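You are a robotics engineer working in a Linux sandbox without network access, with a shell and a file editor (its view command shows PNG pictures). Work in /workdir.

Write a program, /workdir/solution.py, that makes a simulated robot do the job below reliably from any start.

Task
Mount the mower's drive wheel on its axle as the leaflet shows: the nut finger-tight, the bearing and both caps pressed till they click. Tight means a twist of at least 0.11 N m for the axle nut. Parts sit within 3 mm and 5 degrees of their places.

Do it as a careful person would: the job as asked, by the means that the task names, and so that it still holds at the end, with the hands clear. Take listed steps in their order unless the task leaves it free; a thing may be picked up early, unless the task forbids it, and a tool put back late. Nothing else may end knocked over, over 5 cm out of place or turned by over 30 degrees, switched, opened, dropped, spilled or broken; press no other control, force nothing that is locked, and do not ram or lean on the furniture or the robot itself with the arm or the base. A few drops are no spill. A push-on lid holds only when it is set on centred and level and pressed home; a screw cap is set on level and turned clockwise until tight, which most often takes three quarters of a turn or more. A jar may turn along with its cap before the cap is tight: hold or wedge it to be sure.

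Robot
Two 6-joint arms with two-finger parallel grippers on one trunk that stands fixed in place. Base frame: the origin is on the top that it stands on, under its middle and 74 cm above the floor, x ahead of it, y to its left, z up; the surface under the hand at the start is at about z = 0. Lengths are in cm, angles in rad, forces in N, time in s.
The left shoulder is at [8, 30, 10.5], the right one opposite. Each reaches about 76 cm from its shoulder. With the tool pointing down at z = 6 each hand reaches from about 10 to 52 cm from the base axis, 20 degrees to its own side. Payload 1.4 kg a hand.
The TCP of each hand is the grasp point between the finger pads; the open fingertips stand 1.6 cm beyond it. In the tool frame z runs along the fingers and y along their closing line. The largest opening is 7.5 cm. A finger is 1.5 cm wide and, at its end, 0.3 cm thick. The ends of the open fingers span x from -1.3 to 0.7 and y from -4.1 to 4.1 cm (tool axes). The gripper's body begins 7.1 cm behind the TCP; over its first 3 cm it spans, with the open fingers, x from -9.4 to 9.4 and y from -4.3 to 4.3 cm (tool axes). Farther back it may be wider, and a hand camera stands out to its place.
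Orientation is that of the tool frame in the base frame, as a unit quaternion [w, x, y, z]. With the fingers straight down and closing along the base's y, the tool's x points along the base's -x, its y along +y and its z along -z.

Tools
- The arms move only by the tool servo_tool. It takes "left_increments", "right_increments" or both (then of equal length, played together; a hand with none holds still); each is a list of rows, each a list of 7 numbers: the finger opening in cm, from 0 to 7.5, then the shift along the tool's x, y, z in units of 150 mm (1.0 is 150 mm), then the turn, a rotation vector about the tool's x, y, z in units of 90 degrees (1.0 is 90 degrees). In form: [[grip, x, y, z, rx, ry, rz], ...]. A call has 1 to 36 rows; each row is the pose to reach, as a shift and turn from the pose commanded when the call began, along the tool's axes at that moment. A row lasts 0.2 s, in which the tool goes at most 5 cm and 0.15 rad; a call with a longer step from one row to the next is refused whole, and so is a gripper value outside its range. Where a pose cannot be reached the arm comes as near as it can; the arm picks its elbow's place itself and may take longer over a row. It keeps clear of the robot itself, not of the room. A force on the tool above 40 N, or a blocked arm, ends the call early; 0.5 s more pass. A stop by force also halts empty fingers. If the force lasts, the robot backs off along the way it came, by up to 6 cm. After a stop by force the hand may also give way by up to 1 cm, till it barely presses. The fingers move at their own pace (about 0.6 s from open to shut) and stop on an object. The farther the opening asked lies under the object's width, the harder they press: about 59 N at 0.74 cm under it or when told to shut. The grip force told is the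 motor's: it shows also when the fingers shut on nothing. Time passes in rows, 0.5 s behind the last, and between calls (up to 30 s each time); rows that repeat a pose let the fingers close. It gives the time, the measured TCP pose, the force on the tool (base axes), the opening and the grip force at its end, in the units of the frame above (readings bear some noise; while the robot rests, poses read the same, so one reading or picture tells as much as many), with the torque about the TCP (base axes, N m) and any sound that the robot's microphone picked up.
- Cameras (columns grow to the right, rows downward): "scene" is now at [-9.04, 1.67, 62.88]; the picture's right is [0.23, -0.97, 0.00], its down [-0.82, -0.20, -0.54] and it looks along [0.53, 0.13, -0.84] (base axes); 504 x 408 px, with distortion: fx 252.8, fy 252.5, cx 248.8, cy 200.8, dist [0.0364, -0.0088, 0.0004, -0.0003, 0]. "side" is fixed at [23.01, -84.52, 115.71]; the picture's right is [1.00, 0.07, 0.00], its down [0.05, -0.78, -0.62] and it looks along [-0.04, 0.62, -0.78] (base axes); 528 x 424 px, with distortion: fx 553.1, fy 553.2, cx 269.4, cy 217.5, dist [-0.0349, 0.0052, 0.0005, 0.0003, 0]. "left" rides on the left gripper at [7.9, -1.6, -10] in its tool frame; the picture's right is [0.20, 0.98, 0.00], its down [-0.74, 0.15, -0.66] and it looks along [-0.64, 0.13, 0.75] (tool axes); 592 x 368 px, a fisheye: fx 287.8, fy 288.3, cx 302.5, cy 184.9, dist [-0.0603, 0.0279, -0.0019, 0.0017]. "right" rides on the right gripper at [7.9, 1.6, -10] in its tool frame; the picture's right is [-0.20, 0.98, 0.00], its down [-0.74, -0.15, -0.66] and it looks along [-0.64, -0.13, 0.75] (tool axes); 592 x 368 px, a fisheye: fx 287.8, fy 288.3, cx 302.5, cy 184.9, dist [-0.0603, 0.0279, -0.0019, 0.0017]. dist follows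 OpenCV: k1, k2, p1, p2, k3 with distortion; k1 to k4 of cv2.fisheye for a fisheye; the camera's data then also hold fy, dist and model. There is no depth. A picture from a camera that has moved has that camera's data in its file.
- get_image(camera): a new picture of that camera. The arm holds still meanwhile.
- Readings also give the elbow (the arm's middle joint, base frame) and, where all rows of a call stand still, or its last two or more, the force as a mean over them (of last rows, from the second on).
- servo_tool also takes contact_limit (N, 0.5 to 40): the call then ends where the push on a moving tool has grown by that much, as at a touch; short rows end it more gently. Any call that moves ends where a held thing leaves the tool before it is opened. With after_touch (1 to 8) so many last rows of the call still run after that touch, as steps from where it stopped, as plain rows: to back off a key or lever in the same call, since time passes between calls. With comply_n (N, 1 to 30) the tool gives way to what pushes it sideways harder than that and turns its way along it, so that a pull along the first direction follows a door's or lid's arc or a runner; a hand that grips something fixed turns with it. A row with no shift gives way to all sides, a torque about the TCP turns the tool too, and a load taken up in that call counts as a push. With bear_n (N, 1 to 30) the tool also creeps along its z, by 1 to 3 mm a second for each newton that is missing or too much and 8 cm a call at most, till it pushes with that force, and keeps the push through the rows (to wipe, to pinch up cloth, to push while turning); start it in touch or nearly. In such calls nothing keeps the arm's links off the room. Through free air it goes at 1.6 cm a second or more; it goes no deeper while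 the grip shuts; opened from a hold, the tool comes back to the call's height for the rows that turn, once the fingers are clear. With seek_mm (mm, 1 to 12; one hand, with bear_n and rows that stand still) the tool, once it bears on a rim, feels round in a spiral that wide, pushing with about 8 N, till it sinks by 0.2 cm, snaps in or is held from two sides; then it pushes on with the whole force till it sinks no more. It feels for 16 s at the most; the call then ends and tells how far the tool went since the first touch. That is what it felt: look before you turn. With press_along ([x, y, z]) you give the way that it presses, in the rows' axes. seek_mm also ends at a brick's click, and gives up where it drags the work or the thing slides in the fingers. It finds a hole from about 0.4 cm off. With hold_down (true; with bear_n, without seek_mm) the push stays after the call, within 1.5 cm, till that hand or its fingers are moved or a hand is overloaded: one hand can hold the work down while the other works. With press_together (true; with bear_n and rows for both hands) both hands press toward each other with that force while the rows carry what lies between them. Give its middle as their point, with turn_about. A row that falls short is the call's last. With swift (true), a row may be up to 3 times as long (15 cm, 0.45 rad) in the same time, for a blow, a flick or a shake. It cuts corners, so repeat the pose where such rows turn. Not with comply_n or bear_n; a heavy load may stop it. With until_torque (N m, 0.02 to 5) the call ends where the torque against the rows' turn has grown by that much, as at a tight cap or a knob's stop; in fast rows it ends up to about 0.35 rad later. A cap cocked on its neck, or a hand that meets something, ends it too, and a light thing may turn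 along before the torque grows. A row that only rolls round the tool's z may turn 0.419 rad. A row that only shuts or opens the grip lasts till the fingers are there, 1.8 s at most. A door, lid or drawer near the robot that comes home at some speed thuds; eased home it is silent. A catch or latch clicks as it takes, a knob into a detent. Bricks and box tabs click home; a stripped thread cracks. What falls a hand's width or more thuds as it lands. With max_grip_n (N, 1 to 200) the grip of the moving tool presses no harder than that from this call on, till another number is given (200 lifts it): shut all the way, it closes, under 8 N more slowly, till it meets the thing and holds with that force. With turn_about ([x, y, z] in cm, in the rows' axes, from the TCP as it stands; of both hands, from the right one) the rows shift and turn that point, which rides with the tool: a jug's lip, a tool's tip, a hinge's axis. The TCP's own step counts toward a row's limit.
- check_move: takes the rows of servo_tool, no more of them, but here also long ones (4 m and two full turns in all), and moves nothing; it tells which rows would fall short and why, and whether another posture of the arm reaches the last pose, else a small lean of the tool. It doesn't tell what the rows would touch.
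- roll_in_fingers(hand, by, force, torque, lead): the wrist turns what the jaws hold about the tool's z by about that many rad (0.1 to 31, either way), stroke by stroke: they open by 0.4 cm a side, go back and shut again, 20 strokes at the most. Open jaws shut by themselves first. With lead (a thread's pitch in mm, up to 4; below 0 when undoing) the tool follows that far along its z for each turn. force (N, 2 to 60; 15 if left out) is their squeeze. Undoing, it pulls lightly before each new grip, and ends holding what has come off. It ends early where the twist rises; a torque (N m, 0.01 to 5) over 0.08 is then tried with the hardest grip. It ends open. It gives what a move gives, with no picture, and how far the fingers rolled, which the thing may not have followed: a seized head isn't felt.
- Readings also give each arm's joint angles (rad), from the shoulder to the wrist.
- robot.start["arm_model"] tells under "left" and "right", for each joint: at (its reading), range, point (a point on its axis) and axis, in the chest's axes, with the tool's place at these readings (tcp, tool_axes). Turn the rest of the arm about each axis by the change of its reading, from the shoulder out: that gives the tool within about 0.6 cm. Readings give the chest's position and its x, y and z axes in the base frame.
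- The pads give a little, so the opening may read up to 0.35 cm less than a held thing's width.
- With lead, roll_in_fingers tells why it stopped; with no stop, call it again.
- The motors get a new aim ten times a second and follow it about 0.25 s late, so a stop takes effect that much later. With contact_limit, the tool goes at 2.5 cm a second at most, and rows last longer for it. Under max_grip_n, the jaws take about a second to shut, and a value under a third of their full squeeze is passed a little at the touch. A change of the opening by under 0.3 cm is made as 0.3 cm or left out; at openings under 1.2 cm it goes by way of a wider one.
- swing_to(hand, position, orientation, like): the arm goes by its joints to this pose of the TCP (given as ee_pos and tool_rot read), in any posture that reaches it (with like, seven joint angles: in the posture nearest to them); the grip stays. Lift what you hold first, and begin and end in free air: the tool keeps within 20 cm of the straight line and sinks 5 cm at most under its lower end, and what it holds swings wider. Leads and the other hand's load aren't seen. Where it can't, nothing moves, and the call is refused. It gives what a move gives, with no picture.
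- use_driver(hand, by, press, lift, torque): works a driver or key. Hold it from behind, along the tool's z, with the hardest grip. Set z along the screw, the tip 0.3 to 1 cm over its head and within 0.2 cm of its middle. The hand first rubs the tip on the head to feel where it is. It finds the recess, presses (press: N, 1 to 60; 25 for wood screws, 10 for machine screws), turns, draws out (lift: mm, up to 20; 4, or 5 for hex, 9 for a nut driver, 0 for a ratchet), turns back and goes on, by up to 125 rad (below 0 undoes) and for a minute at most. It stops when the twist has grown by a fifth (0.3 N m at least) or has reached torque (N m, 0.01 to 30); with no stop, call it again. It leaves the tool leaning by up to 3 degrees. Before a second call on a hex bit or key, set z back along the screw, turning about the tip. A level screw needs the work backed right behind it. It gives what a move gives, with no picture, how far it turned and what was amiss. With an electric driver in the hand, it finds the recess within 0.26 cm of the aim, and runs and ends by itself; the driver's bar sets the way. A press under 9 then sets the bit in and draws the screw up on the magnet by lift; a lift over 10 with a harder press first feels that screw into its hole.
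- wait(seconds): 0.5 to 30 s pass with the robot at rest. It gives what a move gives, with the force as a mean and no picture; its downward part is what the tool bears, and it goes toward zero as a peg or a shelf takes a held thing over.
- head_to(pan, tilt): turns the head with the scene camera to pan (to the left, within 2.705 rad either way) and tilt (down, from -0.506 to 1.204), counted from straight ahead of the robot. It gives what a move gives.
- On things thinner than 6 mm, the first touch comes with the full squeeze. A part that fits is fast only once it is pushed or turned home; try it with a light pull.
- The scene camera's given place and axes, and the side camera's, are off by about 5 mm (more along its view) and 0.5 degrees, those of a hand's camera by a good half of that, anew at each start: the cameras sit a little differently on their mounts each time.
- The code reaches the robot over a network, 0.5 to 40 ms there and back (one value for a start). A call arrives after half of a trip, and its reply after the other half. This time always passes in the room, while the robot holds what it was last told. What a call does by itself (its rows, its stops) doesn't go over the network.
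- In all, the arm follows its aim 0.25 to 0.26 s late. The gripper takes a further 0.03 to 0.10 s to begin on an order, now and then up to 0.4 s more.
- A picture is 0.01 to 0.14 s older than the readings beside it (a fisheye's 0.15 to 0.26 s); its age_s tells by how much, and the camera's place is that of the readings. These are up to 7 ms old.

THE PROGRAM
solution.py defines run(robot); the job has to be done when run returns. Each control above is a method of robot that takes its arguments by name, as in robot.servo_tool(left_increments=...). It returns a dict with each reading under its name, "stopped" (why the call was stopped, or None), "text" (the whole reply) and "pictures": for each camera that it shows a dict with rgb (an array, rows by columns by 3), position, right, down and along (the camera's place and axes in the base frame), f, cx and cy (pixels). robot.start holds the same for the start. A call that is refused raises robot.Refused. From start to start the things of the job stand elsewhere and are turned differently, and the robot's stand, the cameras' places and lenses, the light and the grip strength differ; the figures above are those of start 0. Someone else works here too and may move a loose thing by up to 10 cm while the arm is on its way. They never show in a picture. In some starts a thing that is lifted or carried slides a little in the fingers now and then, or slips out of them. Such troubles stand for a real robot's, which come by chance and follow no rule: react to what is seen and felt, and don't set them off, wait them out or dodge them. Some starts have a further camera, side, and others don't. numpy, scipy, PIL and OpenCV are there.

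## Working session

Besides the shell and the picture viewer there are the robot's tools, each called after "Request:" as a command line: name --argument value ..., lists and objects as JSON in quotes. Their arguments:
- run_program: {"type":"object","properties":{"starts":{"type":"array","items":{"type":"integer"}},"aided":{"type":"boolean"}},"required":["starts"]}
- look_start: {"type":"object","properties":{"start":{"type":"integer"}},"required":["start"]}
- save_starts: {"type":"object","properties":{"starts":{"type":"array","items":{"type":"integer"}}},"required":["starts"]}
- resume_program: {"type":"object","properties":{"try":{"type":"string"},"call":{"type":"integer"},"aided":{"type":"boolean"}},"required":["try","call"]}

Start 0 reads:
time_s: 0.0
left_ee_pos: [39.55, 29.59, 11.53]
left_tool_rot: [-0.011, -0.001, 1.0, -0.003]
left_force: [0.4, 1.0, 0.1]
left_torque: [-0.01, -0.01, -0.01]
left_opening: 7.49
left_gripper_force: 0.0
left_joint angles: [0.009, 0.442, 0.0, 1.326, 1.396, 1.566, 0.01]
left_elbow: [19.3, 29.91, 34.4]
right_ee_pos: [39.83, -29.6, 12.05]
right_tool_rot: [-0.013, 0.0, 1.0, 0.003]
right_force: [0.8, -0.5, -0.6]
right_torque: [0.03, -0.02, 0.0]
right_opening: 7.49
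right_gripper_force: 0.2
right_joint angles: [0.009, 0.457, 0.0, 1.283, 1.426, 1.564, 0.009]
right_elbow: [19.7, -29.88, 34.19]
chest position: [0.0, -0.0, 10.48]
chest axes: [[1.0, 0.0, 0.0], [0.0, 1.0, 0.0], [0.0, 0.0, 1.0]]
head pan, tilt: [0.236, 1.0]
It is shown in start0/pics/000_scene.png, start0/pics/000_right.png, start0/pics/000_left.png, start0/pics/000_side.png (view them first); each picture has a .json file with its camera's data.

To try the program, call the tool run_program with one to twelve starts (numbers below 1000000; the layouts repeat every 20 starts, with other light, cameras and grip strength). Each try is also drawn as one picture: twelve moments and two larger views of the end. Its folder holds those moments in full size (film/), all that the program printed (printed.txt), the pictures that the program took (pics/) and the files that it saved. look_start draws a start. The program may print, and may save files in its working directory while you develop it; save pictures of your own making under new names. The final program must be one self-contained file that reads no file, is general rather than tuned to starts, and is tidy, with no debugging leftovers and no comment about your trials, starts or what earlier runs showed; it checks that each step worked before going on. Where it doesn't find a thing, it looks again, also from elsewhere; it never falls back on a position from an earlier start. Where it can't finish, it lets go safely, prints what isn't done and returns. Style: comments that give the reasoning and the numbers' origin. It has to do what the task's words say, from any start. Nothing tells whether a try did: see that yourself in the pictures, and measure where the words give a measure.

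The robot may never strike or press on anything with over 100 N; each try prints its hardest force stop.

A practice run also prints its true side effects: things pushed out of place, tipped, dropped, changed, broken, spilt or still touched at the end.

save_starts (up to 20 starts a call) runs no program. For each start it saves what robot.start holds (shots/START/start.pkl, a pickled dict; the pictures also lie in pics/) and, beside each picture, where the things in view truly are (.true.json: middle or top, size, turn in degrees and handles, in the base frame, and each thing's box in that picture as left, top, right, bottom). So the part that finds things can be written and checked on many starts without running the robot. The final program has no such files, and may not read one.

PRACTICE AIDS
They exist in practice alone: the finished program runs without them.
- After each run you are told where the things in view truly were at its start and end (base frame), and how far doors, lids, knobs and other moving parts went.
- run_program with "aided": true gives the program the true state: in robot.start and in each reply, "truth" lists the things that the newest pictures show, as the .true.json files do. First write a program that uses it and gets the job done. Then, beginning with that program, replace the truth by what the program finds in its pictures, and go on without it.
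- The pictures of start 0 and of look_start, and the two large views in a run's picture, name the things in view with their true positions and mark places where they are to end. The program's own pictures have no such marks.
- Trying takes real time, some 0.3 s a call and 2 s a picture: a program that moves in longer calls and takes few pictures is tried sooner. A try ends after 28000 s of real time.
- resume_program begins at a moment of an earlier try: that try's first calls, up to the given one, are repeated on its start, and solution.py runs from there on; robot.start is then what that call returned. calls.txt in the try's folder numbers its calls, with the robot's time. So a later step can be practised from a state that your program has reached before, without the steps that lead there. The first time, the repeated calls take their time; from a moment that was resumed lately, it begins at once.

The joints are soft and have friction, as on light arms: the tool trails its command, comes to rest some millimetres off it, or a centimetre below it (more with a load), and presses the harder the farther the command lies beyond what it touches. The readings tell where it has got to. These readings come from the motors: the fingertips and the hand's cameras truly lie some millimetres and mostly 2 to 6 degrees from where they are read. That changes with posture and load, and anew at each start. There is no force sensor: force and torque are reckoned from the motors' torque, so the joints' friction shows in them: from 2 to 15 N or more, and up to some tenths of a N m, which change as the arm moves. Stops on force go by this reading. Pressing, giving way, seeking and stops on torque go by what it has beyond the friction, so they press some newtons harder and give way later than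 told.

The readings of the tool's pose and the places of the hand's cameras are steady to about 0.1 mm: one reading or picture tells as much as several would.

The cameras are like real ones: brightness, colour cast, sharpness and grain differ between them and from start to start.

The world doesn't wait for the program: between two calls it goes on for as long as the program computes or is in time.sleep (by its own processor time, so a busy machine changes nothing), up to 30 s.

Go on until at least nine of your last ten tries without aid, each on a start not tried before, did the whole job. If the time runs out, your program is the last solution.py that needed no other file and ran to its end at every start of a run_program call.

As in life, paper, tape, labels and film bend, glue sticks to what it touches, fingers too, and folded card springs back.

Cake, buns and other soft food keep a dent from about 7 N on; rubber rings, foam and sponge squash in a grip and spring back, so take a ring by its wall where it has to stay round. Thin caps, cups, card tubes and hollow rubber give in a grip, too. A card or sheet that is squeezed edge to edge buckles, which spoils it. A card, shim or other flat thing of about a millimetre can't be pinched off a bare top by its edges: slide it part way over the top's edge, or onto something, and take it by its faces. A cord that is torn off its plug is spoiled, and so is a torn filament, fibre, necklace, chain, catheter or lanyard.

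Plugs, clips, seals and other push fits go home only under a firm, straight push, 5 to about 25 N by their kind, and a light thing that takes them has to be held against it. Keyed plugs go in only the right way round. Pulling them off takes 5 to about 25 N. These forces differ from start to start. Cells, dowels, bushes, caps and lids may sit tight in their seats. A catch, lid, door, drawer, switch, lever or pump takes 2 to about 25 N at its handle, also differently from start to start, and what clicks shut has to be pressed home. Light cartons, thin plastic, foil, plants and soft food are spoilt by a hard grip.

```bash
cd /workdir; ls -laR . | head -50; nproc; free -g; python3 -c "import numpy, scipy, cv2, PIL; print(numpy.__version__, scipy.__version__, cv2.__version__, PIL.__version__)"; python3 --version
```

```text
.:
total 16
drwxr-xr-x  4 agent agent 4096 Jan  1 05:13 .
drwxr-xr-x 22 root  root  4096 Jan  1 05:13 ..
drwxr-xr-x  2 agent agent 4096 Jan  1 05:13 pics
drwxr-xr-x  3 agent agent 4096 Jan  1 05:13 start0

./pics:
total 8
drwxr-xr-x 2 agent agent 4096 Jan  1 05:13 .
drwxr-xr-x 4 agent agent 4096 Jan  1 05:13 ..

./start0:
total 12
drwxr-xr-x 3 agent agent 4096 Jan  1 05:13 .
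drwxr-xr-x 4 agent agent 4096 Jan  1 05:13 ..
drwxr-xr-x 2 agent agent 4096 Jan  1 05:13 pics

./start0/pics:
total 1304
drwxr-xr-x 2 agent agent   4096 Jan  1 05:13 .
drwxr-xr-x 3 agent agent   4096 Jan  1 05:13 ..
-rw-r--r-- 1 agent agent    273 Jan  1  1970 000_left.json
-rw-r--r-- 1 agent agent 321411 Jan  1  1970 000_left.png
-rw-r--r-- 1 agent agent    275 Jan  1  1970 000_right.json
-rw-r--r-- 1 agent agent 330098 Jan  1  1970 000_right.png
-rw-r--r-- 1 agent agent    273 Jan  1  1970 000_scene.json
-rw-r--r-- 1 agent agent 308115 Jan  1  1970 000_scene.png
-rw-r--r-- 1 agent agent    273 Jan  1  1970 000_side.json
-rw-r--r-- 1 agent agent 342683 Jan  1  1970 000_side.png
2
               total        used        free      shared  buff/cache   available
Mem:               3           0           3           0           0           3
Swap:              0           0           0
2.3.5 1.16.1 4.12.0 12.3.0
Python 3.13.15
```

View /workdir/start0/pics/000_scene.png

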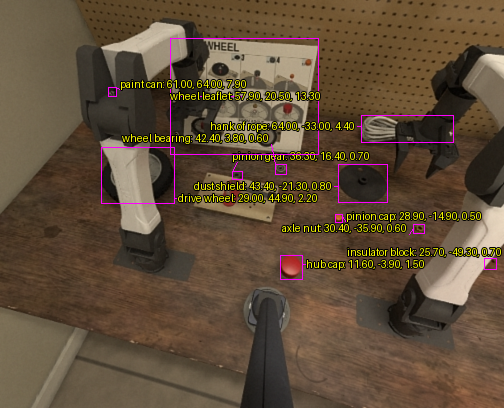

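View /workdir/start0/pics/000_right.png

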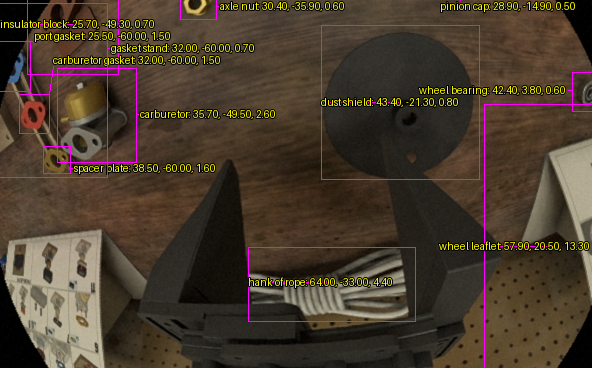

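View /workdir/start0/pics/000_left.png

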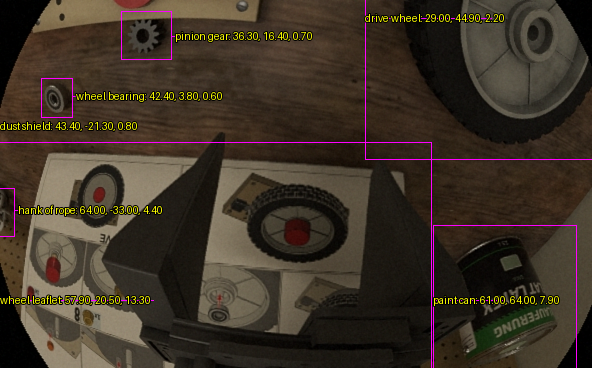

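View /workdir/start0/pics/000_side.png

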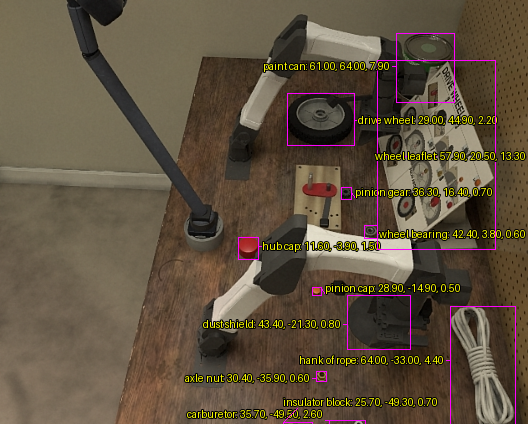

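Request:
save_starts --starts '[0,1,2,3,4,5,6,7,8,9,10,11,12,13,14,15,16,17,18,19]'

```text
shots/0: start.pkl, pics/000_scene.true.json, pics/000_right.true.json, pics/000_left.true.json, pics/000_side.true.json
shots/1: start.pkl, pics/000_scene.true.json, pics/000_right.true.json, pics/000_left.true.json, pics/000_side.true.json
shots/2: start.pkl, pics/000_scene.true.json, pics/000_right.true.json, pics/000_left.true.json, pics/000_side.true.json
shots/3: start.pkl, pics/000_scene.true.json, pics/000_right.true.json, pics/000_left.true.json, pics/000_side.true.json
shots/4: start.pkl, pics/000_scene.true.json, pics/000_right.true.json, pics/000_left.true.json, pics/000_side.true.json
shots/5: start.pkl, pics/000_scene.true.json, pics/000_right.true.json, pics/000_left.true.json, pics/000_side.true.json
shots/6: start.pkl, pics/000_scene.true.json, pics/000_right.true.json, pics/000_left.true.json, pics/000_side.true.json
shots/7: start.pkl, pics/000_scene.true.json, pics/000_right.true.json, pics/000_left.true.json, pics/000_side.true.json
shots/8: start.pkl, pics/000_scene.true.json, pics/000_right.true.json, pics/000_left.true.json, pics/000_side.true.json
shots/9: start.pkl, pics/000_scene.true.json, pics/000_right.true.json, pics/000_left.true.json, pics/000_side.true.json
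shots/10: start.pkl, pics/000_scene.true.json, pics/000_right.true.json, pics/000_left.true.json, pics/000_side.true.json
shots/11: start.pkl, pics/000_scene.true.json, pics/000_right.true.json, pics/000_left.true.json, pics/000_side.true.json
shots/12: start.pkl, pics/000_scene.true.json, pics/000_right.true.json, pics/000_left.true.json, pics/000_side.true.json
shots/13: start.pkl, pics/000_scene.true.json, pics/000_right.true.json, pics/000_left.true.json, pics/000_side.true.json
shots/14: start.pkl, pics/000_scene.true.json, pics/000_right.true.json, pics/000_left.true.json, pics/000_side.true.json
shots/15: start.pkl, pics/000_scene.true.json, pics/000_right.true.json, pics/000_left.true.json, pics/000_side.true.json
shots/16: start.pkl, pics/000_scene.true.json, pics/000_right.true.json, pics/000_left.true.json, pics/000_side.true.json
shots/17: start.pkl, pics/000_scene.true.json, pics/000_right.true.json, pics/000_left.true.json, pics/000_side.true.json
shots/18: start.pkl, pics/000_scene.true.json, pics/000_right.true.json, pics/000_left.true.json, pics/000_side.true.json
shots/19: start.pkl, pics/000_scene.true.json, pics/000_right.true.json, pics/000_left.true.json, pics/000_side.true.json
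```

```bash
cd /workdir; cat start0/pics/*.json; ls -R shots | head -40
```

```text
{"position": [31.97, 28.02, 21.85], "right": [-0.2045, 0.9789, -0.0015], "down": [0.7526, 0.1582, 0.6391], "along": [0.6259, 0.1295, -0.7691], "f": 287.8, "cx": 302.5, "cy": 184.9, "fy": 288.3, "dist": [-0.0603, 0.0279, -0.0019, 0.0017], "model": "fisheye", "age_s": 0.231}{"position": [32.22, -28.04, 22.42], "right": [0.2032, 0.9792, -0.0004], "down": [0.7546, -0.1563, 0.6373], "along": [0.6239, -0.1298, -0.7706], "f": 287.8, "cx": 302.5, "cy": 184.9, "fy": 288.3, "dist": [-0.0603, 0.0279, -0.0019, 0.0017], "model": "fisheye", "age_s": 0.206}{"position": [-9.04, 1.67, 62.88], "right": [0.2327, -0.9726, 0.0], "down": [-0.8184, -0.1958, -0.5403], "along": [0.5254, 0.1257, -0.8415], "f": 252.8, "cx": 248.8, "cy": 200.8, "fy": 252.5, "dist": [0.0364, -0.0088, 0.0004, -0.0003, 0], "model": "radial", "age_s": 0.025}{"position": [23.01, -84.52, 115.71], "right": [0.9977, 0.0684, 0.0], "down": [0.0536, -0.7811, -0.6221], "along": [-0.0426, 0.6206, -0.783], "f": 553.1, "cx": 269.4, "cy": 217.5, "fy": 553.2, "dist": [-0.0349, 0.0052, 0.0005, 0.0003, 0], "model": "radial", "age_s": 0.044}shots:
0
1
10
11
12
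13
14
15
16
17
18
19
2
3
4
5
6
7
8
9

shots/0:
pics
start.pkl

shots/0/pics:
000_left.json
000_left.png
000_left.true.json
000_right.json
000_right.png
000_right.true.json
000_scene.json
000_scene.png
000_scene.true.json
000_side.json
000_side.png
000_side.true.json
```

```bash
cd /workdir; cat shots/0/pics/000_scene.true.json; echo; cat shots/0/pics/000_side.true.json; echo; python3 -c "
import pickle
d=pickle.load(open('shots/0/start.pkl','rb'))
for k,v in d.items():
    if k=='pictures':
        for c,p in v.items(): print(c,{a:(b if a!='rgb' else b.shape) for a,b in p.items()})
    else: print(k,':',v)
"
```

```text
{"time_s": 0.0, "things": [{"name": "dust shield", "centre": [43.4, -21.3, 0.8], "size": [14.3, 14.4, 1.6], "yaw": -85.0, "tilt": 0, "foot_top_z": [0.0, 1.6], "box": [338, 164, 387, 202]}, {"name": "pinion gear", "centre": [36.3, 16.4, 0.7], "size": [2.5, 2.6, 1.4], "yaw": 13.0, "tilt": 0, "foot_top_z": [0.0, 1.4], "box": [232, 171, 242, 179]}, {"name": "drive wheel", "centre": [29.0, 44.9, 2.2], "size": [19.8, 19.8, 4.4], "yaw": -28.0, "tilt": 0, "foot_top_z": [0.0, 4.4], "box": [101, 147, 174, 203]}, {"name": "pinion cap", "centre": [28.9, -14.9, 0.5], "size": [1.9, 1.9, 1.0], "yaw": 43.0, "tilt": 0, "foot_top_z": [0.0, 1.0], "box": [335, 214, 342, 222]}, {"name": "wheel bearing", "centre": [42.4, 3.8, 0.6], "size": [3.1, 3.1, 1.2], "yaw": 32.0, "tilt": 0, "foot_top_z": [0.0, 1.2], "box": [275, 164, 286, 174]}, {"name": "axle nut", "centre": [30.4, -35.9, 0.6], "size": [2.0, 2.0, 1.2], "yaw": 153.0, "tilt": 0, "foot_top_z": [0.0, 1.2], "box": [413, 224, 424, 233]}, {"name": "hub cap", "centre": [11.6, -3.9, 1.5], "size": [5.0, 5.0, 2.9], "yaw": 25.0, "tilt": 0, "foot_top_z": [0.0, 2.9], "box": [280, 255, 302, 279]}, {"name": "wheel leaflet", "centre":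 [57.9, 20.5, 13.3], "size": [42.0, 19.3, 26.5], "yaw": -84.0, "tilt": 0, "foot_top_z": [0.0, 26.5], "box": [170, 38, 318, 154]}, {"name": "carburetor", "centre": [35.7, -49.5, 2.6], "size": [6.4, 7.5, 5.2], "yaw": -102.0, "tilt": 0, "foot_top_z": [0.0, 5.2]}, {"name": "hank of rope", "centre": [64.0, -33.0, 4.4], "size": [26.7, 8.7, 8.9], "yaw": -84.0, "tilt": 0, "foot_top_z": [0.0, 8.9], "box": [361, 115, 453, 142]}, {"name": "insulator block", "centre": [25.7, -49.3, 0.7], "size": [6.0, 5.7, 1.4], "yaw": -82.0, "tilt": 0, "foot_top_z": [0.0, 1.4], "box": [484, 258, 496, 269]}, {"name": "spacer plate", "centre": [38.5, -60.0, 1.6], "size": [5.9, 3.3, 0.4], "yaw": -90.0, "tilt": 0, "foot_top_z": [1.4, 1.8]}, {"name": "carburetor gasket", "centre": [32.0, -60.0, 1.5], "size": [6.1, 3.5, 0.2], "yaw": -90.0, "tilt": 0, "foot_top_z": [1.4, 1.6]}, {"name": "gasket stand", "centre": [32.0, -60.0, 0.7], "size": [3.8, 17.0, 1.4], "yaw": -90.0, "tilt": 0, "foot_top_z": [0.0, 1.4]}, {"name": "port gasket", "centre": [25.5, -60.0, 1.5], "size": [6.1, 3.5, 0.2], "yaw": -90.0, "tilt": 0, "foot_top_z": [1.4, 1.6]}, {"name": "paint can", "centre": [61.0, 64.0, 7.9], "size": [15.0, 15.0, 15.8], "yaw": -70.0, "tilt": 0, "foot_top_z": [0.0, 15.8], "box": [108, 87, 116, 96]}]}
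{"time_s": 0.0, "things": [{"name": "dust shield", "centre": [43.4, -21.3, 0.8], "size": [14.3, 14.4, 1.6], "yaw": -85.0, "tilt": 0, "foot_top_z": [0.0, 1.6], "box": [347, 295, 410, 349]}, {"name": "pinion gear", "centre": [36.3, 16.4, 0.7], "size": [2.5, 2.6, 1.4], "yaw": 13.0, "tilt": 0, "foot_top_z": [0.0, 1.4], "box": [341, 187, 351, 199]}, {"name": "drive wheel", "centre": [29.0, 44.9, 2.2], "size": [19.8, 19.8, 4.4], "yaw": -28.0, "tilt": 0, "foot_top_z": [0.0, 4.4], "box": [287, 93, 354, 145]}, {"name": "pinion cap", "centre": [28.9, -14.9, 0.5], "size": [1.9, 1.9, 1.0], "yaw": 43.0, "tilt": 0, "foot_top_z": [0.0, 1.0], "box": [312, 287, 321, 295]}, {"name": "wheel bearing", "centre": [42.4, 3.8, 0.6], "size": [3.1, 3.1, 1.2], "yaw": 32.0, "tilt": 0, "foot_top_z": [0.0, 1.2], "box": [364, 225, 377, 238]}, {"name": "axle nut", "centre": [30.4, -35.9, 0.6], "size": [2.0, 2.0, 1.2], "yaw": 153.0, "tilt": 0, "foot_top_z": [0.0, 1.2], "box": [316, 371, 326, 381]}, {"name": "hub cap", "centre": [11.6, -3.9, 1.5], "size": [5.0, 5.0, 2.9], "yaw": 25.0, "tilt": 0, "foot_top_z": [0.0, 2.9], "box": [238, 237, 258, 259]}, {"name": "wheel leaflet", "centre": [57.9, 20.5, 13.3], "size": [42.0, 19.3, 26.5], "yaw": -84.0, "tilt": 0, "foot_top_z": [0.0, 26.5], "box": [377, 60, 495, 249]}, {"name": "carburetor", "centre": [35.7, -49.5, 2.6], "size": [6.4, 7.5, 5.2], "yaw": -102.0, "tilt": 0, "foot_top_z": [0.0, 5.2], "box": [329, 420, 365, 438]}, {"name": "hank of rope", "centre": [64.0, -33.0, 4.4], "size": [26.7, 8.7, 8.9], "yaw": -84.0, "tilt": 0, "foot_top_z": [0.0, 8.9], "box": [450, 306, 515, 432]}, {"name": "insulator block", "centre": [25.7, -49.3, 0.7], "size": [6.0, 5.7, 1.4], "yaw": -82.0, "tilt": 0, "foot_top_z": [0.0, 1.4], "box": [283, 422, 312, 438]}, {"name": "spacer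 plate", "centre": [38.5, -60.0, 1.6], "size": [5.9, 3.3, 0.4], "yaw": -90.0, "tilt": 0, "foot_top_z": [1.4, 1.8]}, {"name": "carburetor gasket", "centre": [32.0, -60.0, 1.5], "size": [6.1, 3.5, 0.2], "yaw": -90.0, "tilt": 0, "foot_top_z": [1.4, 1.6]}, {"name": "gasket stand", "centre": [32.0, -60.0, 0.7], "size": [3.8, 17.0, 1.4], "yaw": -90.0, "tilt": 0, "foot_top_z": [0.0, 1.4]}, {"name": "port gasket", "centre": [25.5, -60.0, 1.5], "size": [6.1, 3.5, 0.2], "yaw": -90.0, "tilt": 0, "foot_top_z": [1.4, 1.6]}, {"name": "paint can", "centre": [61.0, 64.0, 7.9], "size": [15.0, 15.0, 15.8], "yaw": -70.0, "tilt": 0, "foot_top_z": [0.0, 15.8], "box": [396, 33, 454, 102]}]}
stopped : None
text : time_s: 0.0
left_ee_pos: [39.55, 29.59, 11.53]
left_tool_rot: [-0.011, -0.001, 1.0, -0.003]
left_force: [0.4, 1.0, 0.1]
left_torque: [-0.01, -0.01, -0.01]
left_opening: 7.49
left_gripper_force: 0.0
left_joint angles: [0.009, 0.442, 0.0, 1.326, 1.396, 1.566, 0.01]
left_elbow: [19.3, 29.91, 34.4]
right_ee_pos: [39.83, -29.6, 12.05]
right_tool_rot: [-0.013, 0.0, 1.0, 0.003]
right_force: [0.8, -0.5, -0.6]
right_torque: [0.03, -0.02, 0.0]
right_opening: 7.49
right_gripper_force: 0.2
right_joint angles: [0.009, 0.457, 0.0, 1.283, 1.426, 1.564, 0.009]
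right_elbow: [19.7, -29.88, 34.19]
chest position: [0.0, -0.0, 10.48]
chest axes: [[1.0, 0.0, 0.0], [0.0, 1.0, 0.0], [0.0, 0.0, 1.0]]
head pan, tilt: [0.236, 1.0]
time_s : 0.0
left_ee_pos : [39.55, 29.59, 11.53]
left_tool_rot : [-0.011, -0.001, 1.0, -0.003]
left_force : [0.4, 1.0, 0.1]
left_torque : [-0.01, -0.01, -0.01]
left_opening : 7.49
left_gripper_force : 0.0
left_joint angles : [0.009, 0.442, 0.0, 1.326, 1.396, 1.566, 0.01]
left_elbow : [19.3, 29.91, 34.4]
right_ee_pos : [39.83, -29.6, 12.05]
right_tool_rot : [-0.013, 0.0, 1.0, 0.003]
right_force : [0.8, -0.5, -0.6]
right_torque : [0.03, -0.02, 0.0]
right_opening : 7.49
right_gripper_force : 0.2
right_joint angles : [0.009, 0.457, 0.0, 1.283, 1.426, 1.564, 0.009]
right_elbow : [19.7, -29.88, 34.19]
chest position : [0.0, -0.0, 10.48]
chest axes : [[1.0, 0.0, 0.0], [0.0, 1.0, 0.0], [0.0, 0.0, 1.0]]
head pan, tilt : [0.236, 1.0]
scene {'position': array([-9.04,  1.67, 62.88]), 'right': array([ 0.2327, -0.9726,  0.    ]), 'down': array([-0.8184, -0.1958, -0.5403]), 'along': array([ 0.5254,  0.1257, -0.8415]), 'f': 252.8, 'cx': 248.8, 'cy': 200.8, 'fy': 252.5, 'dist': array([ 0.0364, -0.0088,  0.0004, -0.0003,  0.    ]), 'model': 'radial', 'age_s': 0.025, 'rgb': (408, 504, 3)}
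right {'position': array([ 32.22, -28.04,  22.42]), 'right': array([ 2.032e-01,  9.792e-01, -4.000e-04]), 'down': array([ 0.7546, -0.1563,  0.6373]), 'along': array([ 0.6239, -0.1298, -0.7706]), 'f': 287.8, 'cx': 302.5, 'cy': 184.9, 'fy': 288.3, 'dist': array([-0.0603,  0.0279, -0.0019,  0.0017]), 'model': 'fisheye', 'age_s': 0.206, 'rgb': (368, 592, 3)}
left {'position': array([31.97, 28.02, 21.85]), 'right': array([-0.2045,  0.9789, -0.0015]), 'down': array([0.7526, 0.1582, 0.6391]), 'along': array([ 0.6259,  0.1295, -0.7691]), 'f': 287.8, 'cx': 302.5, 'cy': 184.9, 'fy': 288.3, 'dist': array([-0.0603,  0.0279, -0.0019,  0.0017]), 'model': 'fisheye', 'age_s': 0.231, 'rgb': (368, 592, 3)}
side {'position': array([ 23.01, -84.52, 115.71]), 'right': array([0.9977, 0.0684, 0.    ]), 'down': array([ 0.0536, -0.7811, -0.6221]), 'along': array([-0.0426,  0.6206, -0.783 ]), 'f': 553.1, 'cx': 269.4, 'cy': 217.5, 'fy': 553.2, 'dist': array([-0.0349,  0.0052,  0.0005,  0.0003,  0.    ]), 'model': 'radial', 'age_s': 0.044, 'rgb': (424, 528, 3)}
arm_model : {'left': {'at': [0.0089, 0.44192, 0.0, 1.32628, 1.39609, 1.56539, 0.01012], 'range': [[-2.58309, 3.01942], [-1.53589, 2.05949], [0.0, 0.0], [0.03491, 3.05433], [-1.53589, 1.53589], [0.03491, 3.10669], [-2.05949, 2.05949]], 'point': [[6.0, 30.0, -4.09], [8.0, 29.98, 0.0], [8.0, 29.98, 0.0], [19.29, 29.88, 23.87], [44.49, 29.65, 24.95], [48.27, 29.62, 17.46], [44.24, 29.64, 14.02]], 'axis': [[0.0, 0.0, -1.0], [0.009, 1.0, 0.0], [0.0, 0.0, 0.0], [0.009, 1.0, 0.0], [0.009, 1.0, 0.0], [0.9997, -0.009, -0.0226], [0.0226, 0.0052, 0.9997]], 'slides': [False, False, False, False, False, False, False], 'tcp': [39.55, 29.57, 1.03], 'tool_axes': [[-0.9997, -0.0011, 0.0227], [-0.0013, 1.0, -0.0052], [-0.0226, -0.0052, -0.9997]]}, 'right': {'at':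 [0.0082, 0.45797, 0.0, 1.28282, 1.42611, 1.56451, 0.00873], 'range': [[-2.58309, 3.01942], [-1.53589, 2.05949], [0.0, 0.0], [0.03491, 3.05433], [-1.53589, 1.53589], [0.03491, 3.10669], [-2.05949, 2.05949]], 'point': [[6.0, -30.0, -4.09], [8.0, -29.98, 0.0], [8.0, -29.98, 0.0], [19.67, -29.89, 23.68], [44.83, -29.68, 25.45], [48.59, -29.65, 17.95], [44.56, -29.66, 14.53]], 'axis': [[0.0, 0.0, 1.0], [-0.0082, 1.0, 0.0], [0.0, 0.0, 0.0], [-0.0082, 1.0, 0.0], [-0.0082, 1.0, 0.0], [-0.9996, -0.0082, 0.0253], [-0.0253, 0.0061, -0.9997]], 'slides': [False, False, False, False, False, False, False], 'tcp': [39.83, -29.58, 1.54], 'tool_axes': [[-0.9997, 0.0005, 0.0253], [0.0006, 1.0, 0.0061], [-0.0253, 0.0061, -0.9997]]}}
```

```bash
cd /workdir; python3 -c "
from PIL import Image
for k in range(0,20,10):
  W=Image.new('RGB',(504*4,408*3))
  for i in range(10):
    im=Image.open(f'shots/{k+i}/pics/000_scene.png'); print(im.size)
    W.paste(im.resize((504,408)),((i%4)*504,(i//4)*408))
  W.save(f'/tmp/m{k}.png')
"
```

```text
(504, 408)
(504, 408)
(504, 408)
(504, 408)
(504, 408)
(504, 408)
(504, 408)
(504, 408)
(504, 408)
(504, 408)
(504, 408)
(504, 408)
(504, 408)
(504, 408)
(504, 408)
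(504, 408)
(504, 408)
(504, 408)
(504, 408)
(504, 408)
```

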